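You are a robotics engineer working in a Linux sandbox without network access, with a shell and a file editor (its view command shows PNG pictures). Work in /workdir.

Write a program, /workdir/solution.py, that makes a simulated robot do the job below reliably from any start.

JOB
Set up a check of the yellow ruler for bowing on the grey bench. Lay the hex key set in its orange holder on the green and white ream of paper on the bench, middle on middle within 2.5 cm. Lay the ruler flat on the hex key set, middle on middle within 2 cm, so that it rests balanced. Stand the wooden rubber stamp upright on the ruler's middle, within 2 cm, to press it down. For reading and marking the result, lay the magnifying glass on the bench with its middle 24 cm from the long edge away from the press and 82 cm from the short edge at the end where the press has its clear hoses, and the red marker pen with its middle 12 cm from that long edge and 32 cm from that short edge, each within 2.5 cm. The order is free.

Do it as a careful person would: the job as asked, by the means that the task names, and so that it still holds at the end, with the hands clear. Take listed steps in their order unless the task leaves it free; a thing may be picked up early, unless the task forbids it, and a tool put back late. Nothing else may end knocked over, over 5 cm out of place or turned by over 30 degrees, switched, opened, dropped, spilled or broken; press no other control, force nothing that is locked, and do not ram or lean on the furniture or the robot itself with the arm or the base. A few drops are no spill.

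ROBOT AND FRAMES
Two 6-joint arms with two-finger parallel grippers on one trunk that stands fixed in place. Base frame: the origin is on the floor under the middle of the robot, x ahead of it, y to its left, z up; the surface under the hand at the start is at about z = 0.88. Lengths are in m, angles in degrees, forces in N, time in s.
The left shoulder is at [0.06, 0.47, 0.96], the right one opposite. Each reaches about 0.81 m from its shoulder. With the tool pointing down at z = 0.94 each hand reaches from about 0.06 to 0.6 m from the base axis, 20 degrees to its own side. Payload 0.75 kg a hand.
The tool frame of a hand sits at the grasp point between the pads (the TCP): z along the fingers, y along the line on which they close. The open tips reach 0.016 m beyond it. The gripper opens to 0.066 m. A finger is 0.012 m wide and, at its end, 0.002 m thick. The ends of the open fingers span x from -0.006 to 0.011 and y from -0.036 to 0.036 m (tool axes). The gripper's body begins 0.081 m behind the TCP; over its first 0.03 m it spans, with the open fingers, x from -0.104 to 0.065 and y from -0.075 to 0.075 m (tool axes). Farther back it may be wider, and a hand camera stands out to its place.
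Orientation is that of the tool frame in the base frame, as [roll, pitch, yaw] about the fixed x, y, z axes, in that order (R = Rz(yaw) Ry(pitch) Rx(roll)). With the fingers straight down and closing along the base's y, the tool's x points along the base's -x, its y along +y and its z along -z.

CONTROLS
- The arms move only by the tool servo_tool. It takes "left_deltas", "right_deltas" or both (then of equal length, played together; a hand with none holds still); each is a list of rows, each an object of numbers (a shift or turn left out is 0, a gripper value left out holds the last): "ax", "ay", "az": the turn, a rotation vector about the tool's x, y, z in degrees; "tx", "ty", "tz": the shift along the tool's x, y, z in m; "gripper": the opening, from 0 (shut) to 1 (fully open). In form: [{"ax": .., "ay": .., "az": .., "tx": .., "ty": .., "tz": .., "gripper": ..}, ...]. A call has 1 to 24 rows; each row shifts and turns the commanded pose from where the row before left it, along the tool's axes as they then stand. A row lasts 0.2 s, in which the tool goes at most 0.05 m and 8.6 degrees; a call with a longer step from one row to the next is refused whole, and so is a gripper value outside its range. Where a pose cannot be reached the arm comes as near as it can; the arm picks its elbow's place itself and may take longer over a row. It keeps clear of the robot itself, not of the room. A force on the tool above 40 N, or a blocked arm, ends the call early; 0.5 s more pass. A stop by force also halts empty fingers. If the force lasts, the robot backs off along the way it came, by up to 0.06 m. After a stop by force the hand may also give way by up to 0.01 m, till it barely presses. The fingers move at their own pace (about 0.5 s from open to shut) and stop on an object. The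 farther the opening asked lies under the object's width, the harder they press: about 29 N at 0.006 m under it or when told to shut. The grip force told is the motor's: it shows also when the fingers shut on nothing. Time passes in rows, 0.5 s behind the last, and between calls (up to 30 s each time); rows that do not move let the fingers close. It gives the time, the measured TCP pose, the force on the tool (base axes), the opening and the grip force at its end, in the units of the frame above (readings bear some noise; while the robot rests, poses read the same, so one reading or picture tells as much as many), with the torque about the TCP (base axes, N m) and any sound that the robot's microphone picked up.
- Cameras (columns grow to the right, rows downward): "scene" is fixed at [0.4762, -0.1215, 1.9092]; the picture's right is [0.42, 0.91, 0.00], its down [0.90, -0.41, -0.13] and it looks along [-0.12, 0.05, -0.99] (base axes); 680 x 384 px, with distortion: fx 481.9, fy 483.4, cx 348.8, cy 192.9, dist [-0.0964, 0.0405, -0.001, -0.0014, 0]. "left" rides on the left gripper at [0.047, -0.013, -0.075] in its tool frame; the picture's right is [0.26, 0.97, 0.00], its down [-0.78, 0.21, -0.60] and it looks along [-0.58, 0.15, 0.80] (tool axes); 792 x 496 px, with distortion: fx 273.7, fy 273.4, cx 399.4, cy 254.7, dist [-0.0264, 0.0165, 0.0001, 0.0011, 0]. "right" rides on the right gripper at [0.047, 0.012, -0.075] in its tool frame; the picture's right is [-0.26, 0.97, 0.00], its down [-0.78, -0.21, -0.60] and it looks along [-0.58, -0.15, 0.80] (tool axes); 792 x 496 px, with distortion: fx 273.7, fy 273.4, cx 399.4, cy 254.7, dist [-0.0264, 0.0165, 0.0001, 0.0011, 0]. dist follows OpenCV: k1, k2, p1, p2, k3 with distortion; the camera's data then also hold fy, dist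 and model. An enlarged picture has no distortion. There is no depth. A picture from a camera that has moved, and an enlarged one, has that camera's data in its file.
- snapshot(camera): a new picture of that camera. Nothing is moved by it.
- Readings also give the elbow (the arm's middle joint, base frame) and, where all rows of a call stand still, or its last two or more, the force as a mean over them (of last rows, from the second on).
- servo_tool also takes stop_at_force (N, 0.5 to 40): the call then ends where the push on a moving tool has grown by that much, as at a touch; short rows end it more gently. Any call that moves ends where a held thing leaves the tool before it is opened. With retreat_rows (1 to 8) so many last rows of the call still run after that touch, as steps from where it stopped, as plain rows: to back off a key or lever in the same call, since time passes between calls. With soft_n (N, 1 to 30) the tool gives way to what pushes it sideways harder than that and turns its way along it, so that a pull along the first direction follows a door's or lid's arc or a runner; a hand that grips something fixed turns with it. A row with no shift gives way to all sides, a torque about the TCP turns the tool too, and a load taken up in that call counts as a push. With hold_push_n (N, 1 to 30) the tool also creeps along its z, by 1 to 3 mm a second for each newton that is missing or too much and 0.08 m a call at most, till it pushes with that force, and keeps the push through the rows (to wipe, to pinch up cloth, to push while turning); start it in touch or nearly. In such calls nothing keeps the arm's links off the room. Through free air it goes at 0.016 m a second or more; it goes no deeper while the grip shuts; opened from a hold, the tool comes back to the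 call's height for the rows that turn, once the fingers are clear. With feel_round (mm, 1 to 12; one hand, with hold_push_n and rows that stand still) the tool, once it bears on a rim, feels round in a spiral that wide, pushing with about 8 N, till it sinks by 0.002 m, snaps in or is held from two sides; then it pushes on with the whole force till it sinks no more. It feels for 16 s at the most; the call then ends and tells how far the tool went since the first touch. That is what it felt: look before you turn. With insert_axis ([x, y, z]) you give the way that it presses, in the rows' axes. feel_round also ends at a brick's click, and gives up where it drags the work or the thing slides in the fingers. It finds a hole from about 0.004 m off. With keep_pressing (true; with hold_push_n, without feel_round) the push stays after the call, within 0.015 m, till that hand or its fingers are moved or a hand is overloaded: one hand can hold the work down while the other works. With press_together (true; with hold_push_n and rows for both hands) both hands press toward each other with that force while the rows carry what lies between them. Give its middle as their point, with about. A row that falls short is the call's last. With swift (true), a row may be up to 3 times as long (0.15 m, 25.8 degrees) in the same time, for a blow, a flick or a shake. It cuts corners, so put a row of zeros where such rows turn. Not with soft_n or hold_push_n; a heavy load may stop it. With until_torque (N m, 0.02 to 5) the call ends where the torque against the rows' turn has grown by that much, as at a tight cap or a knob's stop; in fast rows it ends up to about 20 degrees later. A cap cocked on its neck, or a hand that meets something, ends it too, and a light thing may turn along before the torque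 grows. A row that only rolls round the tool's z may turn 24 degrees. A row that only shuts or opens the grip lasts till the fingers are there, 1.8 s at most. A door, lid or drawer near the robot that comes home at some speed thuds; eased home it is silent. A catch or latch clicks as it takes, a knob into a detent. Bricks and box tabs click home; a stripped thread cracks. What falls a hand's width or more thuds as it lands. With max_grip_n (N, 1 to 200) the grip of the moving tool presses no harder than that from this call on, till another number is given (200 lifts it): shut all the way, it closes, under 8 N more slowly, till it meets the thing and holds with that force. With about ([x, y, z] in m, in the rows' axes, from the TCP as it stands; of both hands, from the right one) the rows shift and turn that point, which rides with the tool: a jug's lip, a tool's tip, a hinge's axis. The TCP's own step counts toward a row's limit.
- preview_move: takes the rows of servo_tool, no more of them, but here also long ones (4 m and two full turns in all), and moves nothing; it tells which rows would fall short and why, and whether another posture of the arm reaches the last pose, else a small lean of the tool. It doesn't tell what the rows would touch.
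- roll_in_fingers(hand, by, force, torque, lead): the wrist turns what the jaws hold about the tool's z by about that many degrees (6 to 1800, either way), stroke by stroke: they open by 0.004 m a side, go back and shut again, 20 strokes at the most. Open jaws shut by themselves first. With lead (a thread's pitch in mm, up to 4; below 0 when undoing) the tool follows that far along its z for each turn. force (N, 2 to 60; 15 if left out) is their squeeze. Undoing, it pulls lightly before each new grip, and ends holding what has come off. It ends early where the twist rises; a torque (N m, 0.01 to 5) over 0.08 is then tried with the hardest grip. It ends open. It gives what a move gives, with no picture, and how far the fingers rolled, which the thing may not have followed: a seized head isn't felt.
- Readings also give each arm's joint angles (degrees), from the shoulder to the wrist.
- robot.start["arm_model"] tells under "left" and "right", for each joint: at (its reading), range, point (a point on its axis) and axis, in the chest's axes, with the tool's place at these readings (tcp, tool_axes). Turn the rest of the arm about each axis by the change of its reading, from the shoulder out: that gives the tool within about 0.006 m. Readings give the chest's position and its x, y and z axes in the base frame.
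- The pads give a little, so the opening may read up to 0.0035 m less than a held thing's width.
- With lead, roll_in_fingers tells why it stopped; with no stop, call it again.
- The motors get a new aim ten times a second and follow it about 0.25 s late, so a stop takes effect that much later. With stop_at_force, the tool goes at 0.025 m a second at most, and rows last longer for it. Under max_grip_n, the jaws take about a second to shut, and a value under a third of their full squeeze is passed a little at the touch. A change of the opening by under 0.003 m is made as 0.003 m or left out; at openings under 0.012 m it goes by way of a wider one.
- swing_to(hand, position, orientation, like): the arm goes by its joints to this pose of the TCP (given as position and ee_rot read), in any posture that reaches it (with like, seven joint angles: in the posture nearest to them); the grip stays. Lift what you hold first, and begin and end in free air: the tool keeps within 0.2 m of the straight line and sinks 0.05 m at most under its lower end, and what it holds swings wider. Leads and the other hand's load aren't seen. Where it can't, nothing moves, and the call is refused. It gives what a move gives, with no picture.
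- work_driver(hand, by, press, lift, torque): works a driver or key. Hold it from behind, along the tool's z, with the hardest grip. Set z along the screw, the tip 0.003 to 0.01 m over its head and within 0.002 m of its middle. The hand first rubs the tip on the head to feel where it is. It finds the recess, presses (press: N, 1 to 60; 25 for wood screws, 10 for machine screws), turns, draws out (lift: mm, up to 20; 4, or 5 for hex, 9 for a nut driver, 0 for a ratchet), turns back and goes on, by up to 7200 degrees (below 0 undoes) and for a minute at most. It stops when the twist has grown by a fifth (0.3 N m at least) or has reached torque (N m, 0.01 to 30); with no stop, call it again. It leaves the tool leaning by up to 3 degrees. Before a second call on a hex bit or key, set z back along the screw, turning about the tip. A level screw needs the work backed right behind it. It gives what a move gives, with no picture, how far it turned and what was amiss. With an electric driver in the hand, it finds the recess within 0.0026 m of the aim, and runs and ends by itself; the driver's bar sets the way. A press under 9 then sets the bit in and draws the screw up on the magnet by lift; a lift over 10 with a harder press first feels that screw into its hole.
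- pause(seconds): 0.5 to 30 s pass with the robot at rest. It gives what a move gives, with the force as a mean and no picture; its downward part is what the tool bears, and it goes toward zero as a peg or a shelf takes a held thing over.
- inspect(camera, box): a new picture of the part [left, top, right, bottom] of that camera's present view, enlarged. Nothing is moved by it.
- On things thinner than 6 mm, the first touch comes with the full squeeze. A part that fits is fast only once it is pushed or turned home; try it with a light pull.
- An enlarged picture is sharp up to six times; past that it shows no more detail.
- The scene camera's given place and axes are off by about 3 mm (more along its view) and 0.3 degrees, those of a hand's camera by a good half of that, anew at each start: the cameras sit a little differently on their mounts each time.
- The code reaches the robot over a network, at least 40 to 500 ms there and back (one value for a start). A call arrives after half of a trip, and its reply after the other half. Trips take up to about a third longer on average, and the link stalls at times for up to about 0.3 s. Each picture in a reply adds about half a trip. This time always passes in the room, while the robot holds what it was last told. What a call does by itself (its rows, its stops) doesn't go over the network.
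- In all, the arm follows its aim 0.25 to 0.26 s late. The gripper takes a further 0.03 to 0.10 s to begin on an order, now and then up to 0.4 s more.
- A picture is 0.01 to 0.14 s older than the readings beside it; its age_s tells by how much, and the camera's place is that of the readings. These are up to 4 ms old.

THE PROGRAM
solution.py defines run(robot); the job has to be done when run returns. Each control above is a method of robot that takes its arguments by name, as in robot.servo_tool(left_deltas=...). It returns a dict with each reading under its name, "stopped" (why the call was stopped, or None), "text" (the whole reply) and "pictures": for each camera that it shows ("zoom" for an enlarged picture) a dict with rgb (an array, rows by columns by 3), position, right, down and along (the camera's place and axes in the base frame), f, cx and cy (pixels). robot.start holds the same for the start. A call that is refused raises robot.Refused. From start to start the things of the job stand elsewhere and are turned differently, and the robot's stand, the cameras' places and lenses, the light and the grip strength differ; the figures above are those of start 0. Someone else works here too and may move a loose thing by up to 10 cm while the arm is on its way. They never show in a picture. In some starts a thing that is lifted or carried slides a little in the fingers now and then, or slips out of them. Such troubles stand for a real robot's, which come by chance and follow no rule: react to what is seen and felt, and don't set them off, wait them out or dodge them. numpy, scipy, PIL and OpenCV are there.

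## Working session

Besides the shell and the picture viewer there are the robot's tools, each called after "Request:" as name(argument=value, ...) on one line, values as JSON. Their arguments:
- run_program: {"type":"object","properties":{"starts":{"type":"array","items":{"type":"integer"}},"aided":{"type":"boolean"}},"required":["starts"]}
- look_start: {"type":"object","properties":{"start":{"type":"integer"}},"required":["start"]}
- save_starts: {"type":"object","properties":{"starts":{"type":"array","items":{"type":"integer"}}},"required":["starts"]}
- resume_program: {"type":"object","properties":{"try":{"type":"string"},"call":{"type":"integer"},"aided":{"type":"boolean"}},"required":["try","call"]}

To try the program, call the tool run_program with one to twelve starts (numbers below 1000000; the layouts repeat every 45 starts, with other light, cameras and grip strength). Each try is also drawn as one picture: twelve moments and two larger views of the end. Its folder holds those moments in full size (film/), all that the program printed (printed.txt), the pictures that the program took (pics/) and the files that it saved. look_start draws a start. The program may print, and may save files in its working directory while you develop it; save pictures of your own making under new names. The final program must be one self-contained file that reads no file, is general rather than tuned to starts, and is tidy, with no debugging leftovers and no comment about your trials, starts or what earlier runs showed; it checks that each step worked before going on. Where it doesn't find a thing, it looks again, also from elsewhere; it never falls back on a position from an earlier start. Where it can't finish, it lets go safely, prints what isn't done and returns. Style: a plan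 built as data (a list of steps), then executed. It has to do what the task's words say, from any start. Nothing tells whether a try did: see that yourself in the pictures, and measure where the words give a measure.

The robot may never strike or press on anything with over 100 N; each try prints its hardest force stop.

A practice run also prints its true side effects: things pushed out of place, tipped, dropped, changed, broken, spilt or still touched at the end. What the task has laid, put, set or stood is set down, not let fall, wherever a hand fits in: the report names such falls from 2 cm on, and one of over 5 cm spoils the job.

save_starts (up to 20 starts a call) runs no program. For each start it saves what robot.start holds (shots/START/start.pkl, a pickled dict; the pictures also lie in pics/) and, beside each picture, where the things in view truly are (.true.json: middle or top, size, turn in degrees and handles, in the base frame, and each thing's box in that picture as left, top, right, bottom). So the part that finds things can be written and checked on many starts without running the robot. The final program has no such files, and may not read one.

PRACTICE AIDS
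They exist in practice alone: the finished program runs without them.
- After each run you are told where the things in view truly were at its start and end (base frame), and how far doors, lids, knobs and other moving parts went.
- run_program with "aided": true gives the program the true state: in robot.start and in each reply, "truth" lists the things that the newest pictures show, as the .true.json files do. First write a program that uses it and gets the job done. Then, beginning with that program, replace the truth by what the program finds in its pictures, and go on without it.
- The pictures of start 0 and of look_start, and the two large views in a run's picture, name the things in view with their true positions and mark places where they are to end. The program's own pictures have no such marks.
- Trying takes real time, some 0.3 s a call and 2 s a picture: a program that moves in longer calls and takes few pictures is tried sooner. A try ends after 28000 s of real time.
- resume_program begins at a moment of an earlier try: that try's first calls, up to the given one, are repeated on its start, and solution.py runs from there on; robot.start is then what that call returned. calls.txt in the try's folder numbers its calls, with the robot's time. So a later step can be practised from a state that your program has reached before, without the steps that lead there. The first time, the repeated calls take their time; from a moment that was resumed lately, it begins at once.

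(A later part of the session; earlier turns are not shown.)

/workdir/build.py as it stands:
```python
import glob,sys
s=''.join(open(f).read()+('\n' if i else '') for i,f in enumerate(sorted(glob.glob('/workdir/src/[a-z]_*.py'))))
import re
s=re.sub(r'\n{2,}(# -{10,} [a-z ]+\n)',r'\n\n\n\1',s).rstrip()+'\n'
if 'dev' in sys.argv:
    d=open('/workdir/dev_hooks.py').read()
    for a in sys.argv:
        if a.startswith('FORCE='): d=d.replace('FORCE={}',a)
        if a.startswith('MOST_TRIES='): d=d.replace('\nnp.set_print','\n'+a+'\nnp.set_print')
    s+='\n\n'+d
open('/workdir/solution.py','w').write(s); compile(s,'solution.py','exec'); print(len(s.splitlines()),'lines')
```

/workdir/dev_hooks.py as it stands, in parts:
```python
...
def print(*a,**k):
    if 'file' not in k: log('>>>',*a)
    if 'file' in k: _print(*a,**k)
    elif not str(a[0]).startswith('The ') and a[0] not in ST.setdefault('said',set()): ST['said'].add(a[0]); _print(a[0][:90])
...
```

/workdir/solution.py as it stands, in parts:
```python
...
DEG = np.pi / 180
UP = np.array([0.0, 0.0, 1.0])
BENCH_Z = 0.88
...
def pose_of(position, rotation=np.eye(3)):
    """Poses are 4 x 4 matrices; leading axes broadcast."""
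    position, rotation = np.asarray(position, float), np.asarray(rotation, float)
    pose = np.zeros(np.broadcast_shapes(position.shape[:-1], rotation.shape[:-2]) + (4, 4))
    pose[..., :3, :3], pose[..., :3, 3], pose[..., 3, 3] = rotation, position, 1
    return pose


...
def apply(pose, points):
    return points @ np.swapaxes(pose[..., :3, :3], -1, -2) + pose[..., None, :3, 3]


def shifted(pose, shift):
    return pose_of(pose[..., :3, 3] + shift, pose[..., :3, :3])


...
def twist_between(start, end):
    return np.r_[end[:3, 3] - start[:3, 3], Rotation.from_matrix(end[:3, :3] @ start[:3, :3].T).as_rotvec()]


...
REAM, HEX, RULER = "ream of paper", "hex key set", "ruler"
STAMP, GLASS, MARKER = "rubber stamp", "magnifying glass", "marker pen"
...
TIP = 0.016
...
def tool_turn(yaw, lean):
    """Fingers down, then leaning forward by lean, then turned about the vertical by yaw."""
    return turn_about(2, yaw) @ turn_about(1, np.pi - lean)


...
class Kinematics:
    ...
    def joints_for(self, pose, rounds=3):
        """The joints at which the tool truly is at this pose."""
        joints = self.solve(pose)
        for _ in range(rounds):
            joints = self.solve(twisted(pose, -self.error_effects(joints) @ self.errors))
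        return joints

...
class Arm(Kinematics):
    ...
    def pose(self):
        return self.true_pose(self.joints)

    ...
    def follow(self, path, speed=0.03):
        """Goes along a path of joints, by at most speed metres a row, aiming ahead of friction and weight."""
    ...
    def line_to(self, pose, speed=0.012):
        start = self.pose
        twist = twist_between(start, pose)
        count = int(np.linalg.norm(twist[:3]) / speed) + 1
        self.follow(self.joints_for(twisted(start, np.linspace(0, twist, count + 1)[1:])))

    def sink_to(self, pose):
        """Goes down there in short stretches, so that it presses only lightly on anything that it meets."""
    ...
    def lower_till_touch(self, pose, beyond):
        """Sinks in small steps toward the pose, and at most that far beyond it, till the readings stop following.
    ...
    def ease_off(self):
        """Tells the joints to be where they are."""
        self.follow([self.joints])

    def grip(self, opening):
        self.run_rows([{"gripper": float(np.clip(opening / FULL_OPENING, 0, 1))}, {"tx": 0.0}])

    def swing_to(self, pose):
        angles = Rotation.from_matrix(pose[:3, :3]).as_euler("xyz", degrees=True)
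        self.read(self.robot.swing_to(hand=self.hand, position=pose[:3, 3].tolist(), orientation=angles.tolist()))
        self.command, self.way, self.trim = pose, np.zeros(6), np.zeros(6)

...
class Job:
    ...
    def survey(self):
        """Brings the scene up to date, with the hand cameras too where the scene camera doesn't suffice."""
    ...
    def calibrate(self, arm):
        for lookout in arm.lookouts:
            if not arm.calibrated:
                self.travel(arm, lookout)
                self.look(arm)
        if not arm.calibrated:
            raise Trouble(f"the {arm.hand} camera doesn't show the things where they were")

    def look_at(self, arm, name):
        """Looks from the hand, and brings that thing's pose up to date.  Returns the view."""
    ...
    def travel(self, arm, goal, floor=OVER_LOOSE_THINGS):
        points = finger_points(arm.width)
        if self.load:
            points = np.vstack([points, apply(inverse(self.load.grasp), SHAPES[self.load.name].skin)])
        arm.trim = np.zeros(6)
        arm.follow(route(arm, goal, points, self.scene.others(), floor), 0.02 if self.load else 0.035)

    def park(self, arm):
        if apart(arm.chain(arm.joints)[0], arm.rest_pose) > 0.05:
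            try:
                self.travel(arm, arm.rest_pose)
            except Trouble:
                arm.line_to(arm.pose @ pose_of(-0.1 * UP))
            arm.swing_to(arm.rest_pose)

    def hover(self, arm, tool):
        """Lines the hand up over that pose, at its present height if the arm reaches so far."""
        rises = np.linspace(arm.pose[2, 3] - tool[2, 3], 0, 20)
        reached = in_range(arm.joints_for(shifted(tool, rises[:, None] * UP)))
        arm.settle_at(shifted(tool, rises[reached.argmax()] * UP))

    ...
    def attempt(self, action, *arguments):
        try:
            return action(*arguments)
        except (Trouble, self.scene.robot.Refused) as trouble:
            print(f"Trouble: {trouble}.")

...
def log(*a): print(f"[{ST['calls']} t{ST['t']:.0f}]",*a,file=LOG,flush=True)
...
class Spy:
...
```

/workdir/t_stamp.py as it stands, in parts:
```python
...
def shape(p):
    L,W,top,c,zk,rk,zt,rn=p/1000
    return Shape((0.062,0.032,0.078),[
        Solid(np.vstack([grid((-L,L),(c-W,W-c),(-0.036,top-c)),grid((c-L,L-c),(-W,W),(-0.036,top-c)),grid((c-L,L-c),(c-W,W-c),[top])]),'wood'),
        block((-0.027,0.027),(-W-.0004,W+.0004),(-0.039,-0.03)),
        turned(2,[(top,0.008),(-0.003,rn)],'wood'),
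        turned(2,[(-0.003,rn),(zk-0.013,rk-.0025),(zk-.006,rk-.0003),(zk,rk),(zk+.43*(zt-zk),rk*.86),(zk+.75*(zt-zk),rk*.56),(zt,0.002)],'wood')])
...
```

View /workdir/pics/m.jpg

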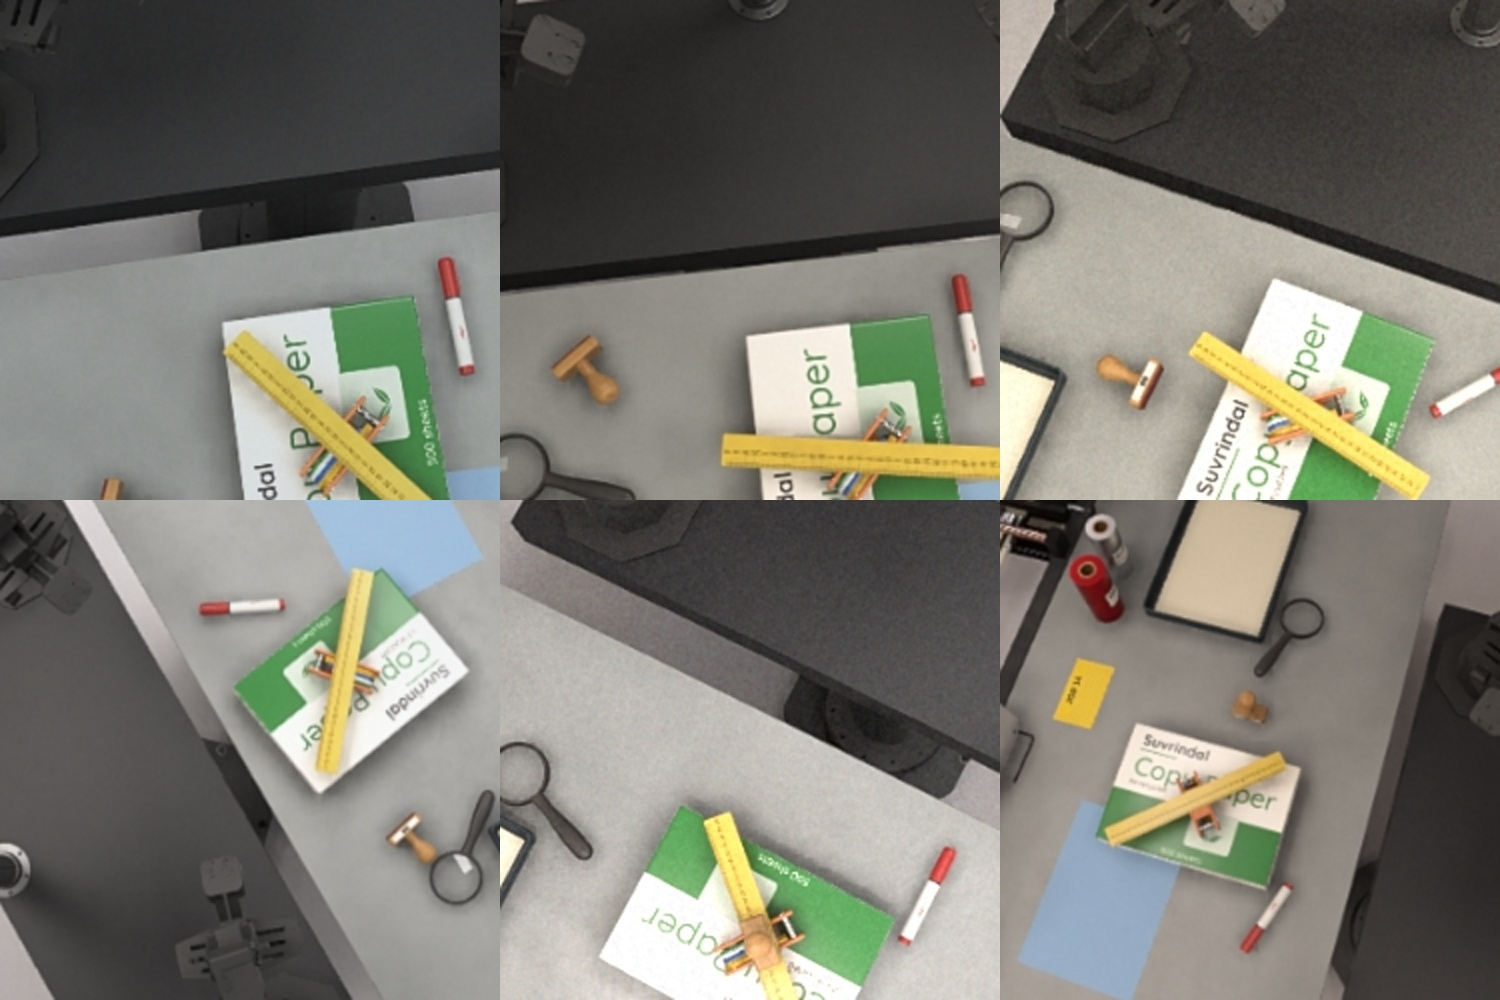

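```bash
cd /workdir && grep -n "left the tool" runs/015_start59/calls.txt | cut -c1-200; sed -n '325,345p' runs/015_start59/calls.txt | cut -c1-160; tail -3 runs/015_start59/calls.txt | cut -c1-200; cp solution.py sol_dev_keep.py; printf 'def run(robot):\n    robot.pause(seconds=0.5)\n' > solution.py
```

```text
325 496.5 s servo_tool
326 497.9 s servo_tool
327 499.2 s servo_tool
328 500.8 s servo_tool
329 504.7 s servo_tool
330 505.2 s snapshot
331 505.8 s inspect
332 506.4 s inspect
333 511.5 s servo_tool
334 511.9 s snapshot
335 512.6 s inspect
336 513.2 s inspect
337 513.8 s inspect
338 514.5 s inspect
339 519.7 s servo_tool
340 520.1 s snapshot
341 520.6 s inspect
342 521.3 s inspect
343 522.0 s snapshot
344 523.8 s servo_tool
345 525.1 s servo_tool
471 701.8 s inspect
472 702.5 s inspect
473 703.2 s inspect
```

Request:
resume_program(try="015_start59", call=263)

```text
start 59: the program ran to its end; ended at 404 s after 1 calls; force stops 0; side effects: ruler was not pressed home; picture: runs/016_start59/film.png
truly, at the start (base frame, m): hex key set middle [0.448, 0.179, 0.894], turned 180.0 degrees; ream of paper middle [0.537, -0.03, 0.906], turned -91.0 degrees; ruler middle [0.366, -0.204, 0.881], turned 180.0 degrees; rubber stamp middle [0.622, -0.28, 0.919], turned 180.0 degrees; magnifying glass middle [0.373, -0.454, 0.889], turned 180.0 degrees; layout bench top [0.62, -0.33, 0.88], turned 180.0 degrees; marker pen middle [0.404, 0.29, 0.889], turned 180.0 degrees; blank blue card middle [0.67, 0.195, 0.88], its own corners [[0.57, 0.347, 0.88], [0.56, 0.05, 0.88], [0.77, 0.043, 0.88], [0.78, 0.339, 0.88]], 100% lying open
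truly, at the end (base frame, m): hex key set middle [0.534, -0.015, 0.946], turned 144.0 degrees; ream of paper middle [0.537, -0.03, 0.906], turned -91.0 degrees; ruler middle [0.529, -0.014, 0.962], turned -133.0 degrees; rubber stamp middle [0.622, -0.28, 0.919], turned 180.0 degrees; magnifying glass middle [0.373, -0.454, 0.889], turned 180.0 degrees; layout bench top [0.62, -0.33, 0.88], turned 180.0 degrees; marker pen middle [0.39, 0.151, 0.889], turned 179.0 degrees
truly, parts that move: air blast knob turns from -120 (shut) to 120 (open) degrees: 0 at the start, 0 to 0 on the way, 0 at the end
```

```bash
cd /workdir && cp -r src src_v3 && python3 build.py dev && cat >> solution.py <<'E'

def stroke(job,name,local,v,lean,press,yaw=None):
    things=job.scene.things; t=things[name]
    p=apply(t.pose,np.array([local]))[0]; arm=job.arms[0] if p[1]>-0.05 else job.arms[1]
    if yaw is None: yaw=np.arctan2(*(p-arm.shoulder)[1::-1])
    tool=pose_of(p,tool_turn(yaw,lean))@pose_of((-0.002,0,-TIP))
    job.calibrate(arm); arm.grip(0)
    job.travel(arm,shifted(tool,.03*UP)); job.look_at(arm,name); job.travel(arm,shifted(tool,.03*UP),BENCH_Z); job.look_at(arm,name)
    job.hover(arm,tool); arm.sink_to(shifted(tool,.008*UP)); job.hover(arm,tool)
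    if press:
        arm.lower_till_touch(tool,0.012); tool=shifted(tool,(arm.pose[2,3]-tool[2,3]-press)*UP)
    else: arm.sink_to(tool)
    v=np.r_[v,0]; L=np.linalg.norm(v); d=v/L
    for s in np.arange(0.005,L+0.035,0.005):
        arm.follow([arm.joints_for(shifted(tool,s*d))]); o=arm.pose[:3,3]-tool[:3,3]
        log('stroke',name,round(s*1e3),'got %.1f'%(o@d*1e3),o*1e3,'F',ST['last'][arm.hand+'_force'])
        if o@d>L: break
    arm.ease_off(); arm.line_to(shifted(arm.pose,.02*UP-0.008*d*(not press))); job.park(arm)
    b=t.pose; del things[name]; job.survey(); log('MOVED',name,'wanted',v*1e3,'got',twist_between(b,things[name].pose)*U)
def run(robot):
    job=ST['job']=Job(Spy(robot))
    for arm in job.arms: arm.swing_to(arm.rest_pose)
    job.survey(); th=job.scene.things
    def side(n,k=1): 
        v=th[n].pose[:2,k]; return v*np.sign(v@(th[n].pose[:2,3]-th[REAM].pose[:2,3]))
    job.attempt(stroke,job,HEX,(0,0,0.013),side(HEX)*.03,20*DEG,.004)
    job.attempt(stroke,job,RULER,(0,0,0.0015),-side(RULER)*-.025,20*DEG,.004)
    job.attempt(stroke,job,MARKER,(0,0,0.009),th[MARKER].pose[:2,0]*.03,15*DEG,.004)
    r=th[REAM]; k=int(abs(r.pose[1,1])>abs(r.pose[1,0])); sg=np.sign(r.pose[1,k]); loc=np.array([0,0,0.008]); loc[k]=sg*(r.shape.size[k]/2+.012)
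    v=-sg*r.pose[:2,k]
    job.attempt(stroke,job,REAM,loc,v*.033,30*DEG,0,np.arctan2(v[1],v[0])+25*DEG)
E
echo ok
```

```text
1627 lines
ok
```

Request:
run_program(starts=[23,3])

```text
start 23: the program ran to its end; ended at 251 s after 162 calls; force stops 0; side effects: none; picture: runs/017_start23/film.png
truly, at the start (base frame, m): hex key set middle [0.516, 0.359, 0.894], turned 180.0 degrees; ream of paper middle [0.583, 0.191, 0.906], turned 176.0 degrees; ruler middle [0.535, -0.007, 0.881], turned 180.0 degrees; rubber stamp middle [0.635, -0.133, 0.919], turned 180.0 degrees; magnifying glass middle [0.41, -0.424, 0.889], turned 180.0 degrees; layout bench top [0.67, -0.23, 0.88], turned 180.0 degrees; marker pen middle [0.422, 0.472, 0.889], turned 180.0 degrees
truly, at the end (base frame, m): hex key set middle [0.519, 0.381, 0.894], turned 175.0 degrees; ream of paper middle [0.579, 0.164, 0.906], turned 174.0 degrees; ruler middle [0.514, -0.032, 0.881], turned 180.0 degrees; rubber stamp middle [0.635, -0.133, 0.919], turned 180.0 degrees; magnifying glass middle [0.41, -0.424, 0.889], turned 180.0 degrees; layout bench top [0.67, -0.23, 0.88], turned 180.0 degrees; marker pen middle [0.453, 0.472, 0.889], turned 180.0 degrees
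truly, parts that move: air blast knob turns from -120 (shut) to 120 (open) degrees: 0 at the start, 0 to 0 on the way, 0 at the end

start 3: the program ran to its end; ended at 209 s after 163 calls; force stops 0; side effects: none; picture: runs/017_start3/film.png
truly, at the start (base frame, m): hex key set middle [0.492, 0.14, 0.894], turned 180.0 degrees; ream of paper middle [0.52, -0.06, 0.906], turned 180.0 degrees; ruler middle [0.39, -0.206, 0.881], turned 180.0 degrees; rubber stamp middle [0.381, -0.28, 0.919], turned 180.0 degrees; magnifying glass middle [0.436, -0.487, 0.889], turned 180.0 degrees; layout bench top [0.62, -0.38, 0.88], turned 180.0 degrees; marker pen middle [0.391, 0.341, 0.889], turned 180.0 degrees
truly, at the end (base frame, m): hex key set middle [0.491, 0.162, 0.894], turned 178.0 degrees; ream of paper middle [0.518, -0.091, 0.906], turned 180.0 degrees; ruler middle [0.391, -0.233, 0.881], turned 180.0 degrees; rubber stamp middle [0.385, -0.292, 0.919], turned -177.0 degrees; magnifying glass middle [0.436, -0.487, 0.889], turned 180.0 degrees; layout bench top [0.62, -0.38, 0.88], turned 180.0 degrees; marker pen middle [0.421, 0.339, 0.889], turned -180.0 degrees
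truly, parts that move: air blast knob turns from -120 (shut) to 120 (open) degrees: 0 at the start, 0 to 0 on the way, 0 at the end
```

```bash
cd /workdir && for s in 23 3; do grep "stroke ream\|MOVED\|Trouble" runs/017_start$s/dev.txt | cut -c1-150; done
```

```text
[49 t70] MOVED hex key set wanted [ 0. 30.  0.] got [ 2.7 22.2  0.   0.   0.  -4.5]
[93 t138] MOVED ruler wanted [  0.1 -25.    0. ] got [-20.6 -24.2   0.    0.    0.   -0.2]
[127 t190] MOVED marker pen wanted [30.  0.  0.] got [30.9 -0.   0.   0.   0.  -0. ]
[141 t220] stroke ream of paper 5 got 5.1 [-0.1 -5.1  2.3] F [4.3, 0.5, 5.7]
[142 t221] stroke ream of paper 10 got 8.6 [-1.  -8.5  1.9] F [0.5, 2.1, 4.4]
[143 t223] stroke ream of paper 15 got 8.7 [ 1.9 -8.8  2.1] F [2.7, 2.6, 4.3]
[144 t224] stroke ream of paper 20 got 8.9 [ 1.9 -9.   1.8] F [-0.4, 7.3, 2.2]
[145 t225] stroke ream of paper 25 got 9.1 [ 2.6 -9.3  1.9] F [-20.0, 11.9, -0.9]
[146 t227] stroke ream of paper 30 got 18.1 [  1.1 -18.2   2.5] F [-15.6, 9.4, -0.6]
[147 t228] stroke ream of paper 35 got 18.3 [  2.4 -18.5   2. ] F [-18.3, 13.1, 1.1]
[148 t229] stroke ream of paper 40 got 18.4 [  3.  -18.6   1.7] F [-10.7, 12.8, 0.6]
[149 t230] stroke ream of paper 45 got 18.4 [  4.1 -18.7   1.2] F [-16.8, 16.8, 1.0]
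[150 t232] stroke ream of paper 50 got 36.0 [  0.8 -36.1   1. ] F [-15.7, 9.5, -0.6]
[162 t246] MOVED ream of paper wanted [ -2.3 -32.9   0. ] got [ -3.6 -26.5   0.    0.    0.   -2. ]
[51 t61] MOVED hex key set wanted [-0.2 30.   0. ] got [-0.8 21.8  0.   0.   0.  -1.8]
[87 t108] MOVED ruler wanted [ -0.1 -25.    0. ] got [  0.8 -27.    0.    0.    0.   -0.2]
[120 t150] MOVED marker pen wanted [30.  -0.1  0. ] got [29.8 -1.8  0.   0.   0.   0.3]
[142 t183] stroke ream of paper 5 got 4.3 [ 0.5 -4.3  5.8] F [-19.7, 14.7, -3.2]
[143 t184] stroke ream of paper 10 got 7.1 [ 1.7 -7.1  5.3] F [-19.6, 17.8, -3.1]
[144 t186] stroke ream of paper 15 got 7.4 [ 4.5 -7.4  4.8] F [-21.3, 19.3, -3.5]
[145 t187] stroke ream of paper 20 got 8.6 [ 7.9 -8.6  4.1] F [-20.3, 22.2, -2.6]
[146 t188] stroke ream of paper 25 got 9.1 [11.2 -9.1  3.4] F [-22.6, 26.7, -3.0]
[147 t189] stroke ream of paper 30 got 18.2 [  8.9 -18.2   4.1] F [-19.9, 22.0, -3.8]
[148 t190] stroke ream of paper 35 got 18.6 [ 11.6 -18.7   3.6] F [-20.6, 26.7, -1.9]
[149 t191] stroke ream of paper 40 got 27.0 [  9.3 -27.    3.9] F [-16.0, 20.5, -2.0]
[150 t192] stroke ream of paper 45 got 27.3 [ 12.1 -27.3   3.4] F [-24.1, 30.0, -3.7]
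[151 t193] stroke ream of paper 50 got 38.1 [  9.6 -38.1   4.5] F [-21.8, 24.8, -4.6]
[163 t206] MOVED ream of paper wanted [ -0.1 -33.    0. ] got [ -2.  -30.6   0.    0.    0.   -0.2]
```

```bash
cd /workdir && python3 - <<'E'
import cv2,glob,numpy as np
def z(run,lo,hi,cam='zoom'):
    return [f for f in sorted(glob.glob(f'runs/{run}/pics/*{cam}.png'),key=lambda p:int(p.split('/')[-1].split('_')[0])) if lo<=int(f.split('/')[-1].split('_')[0])<=hi]
fs=z('015_start50',86,96)[-3:]+z('015_start50',100,104,'left')+z('015_start50',47,53)[-1:]+z('015_start52',590,620,'right')[:1]+z('015_start56',590,640,'right')[:1]
print(fs)
ims=[]
for f in fs:
    i=cv2.imread(f); s=min(450/i.shape[1],330/i.shape[0]); i=cv2.resize(i,None,fx=s,fy=s,interpolation=cv2.INTER_AREA); ims.append(np.pad(i,((0,330-i.shape[0]),(0,450-i.shape[1]),(0,0))))
while len(ims)%3: ims.append(0*ims[0])
cv2.imwrite('pics/m.jpg',np.vstack([np.hstack(ims[i:i+3]) for i in range(0,len(ims),3)]))
E
```

```text
['runs/015_start50/pics/093_zoom.png', 'runs/015_start50/pics/094_zoom.png', 'runs/015_start50/pics/095_zoom.png', 'runs/015_start50/pics/101_left.png', 'runs/015_start50/pics/104_left.png', 'runs/015_start50/pics/053_zoom.png', 'runs/015_start52/pics/599_right.png', 'runs/015_start56/pics/598_right.png']
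```

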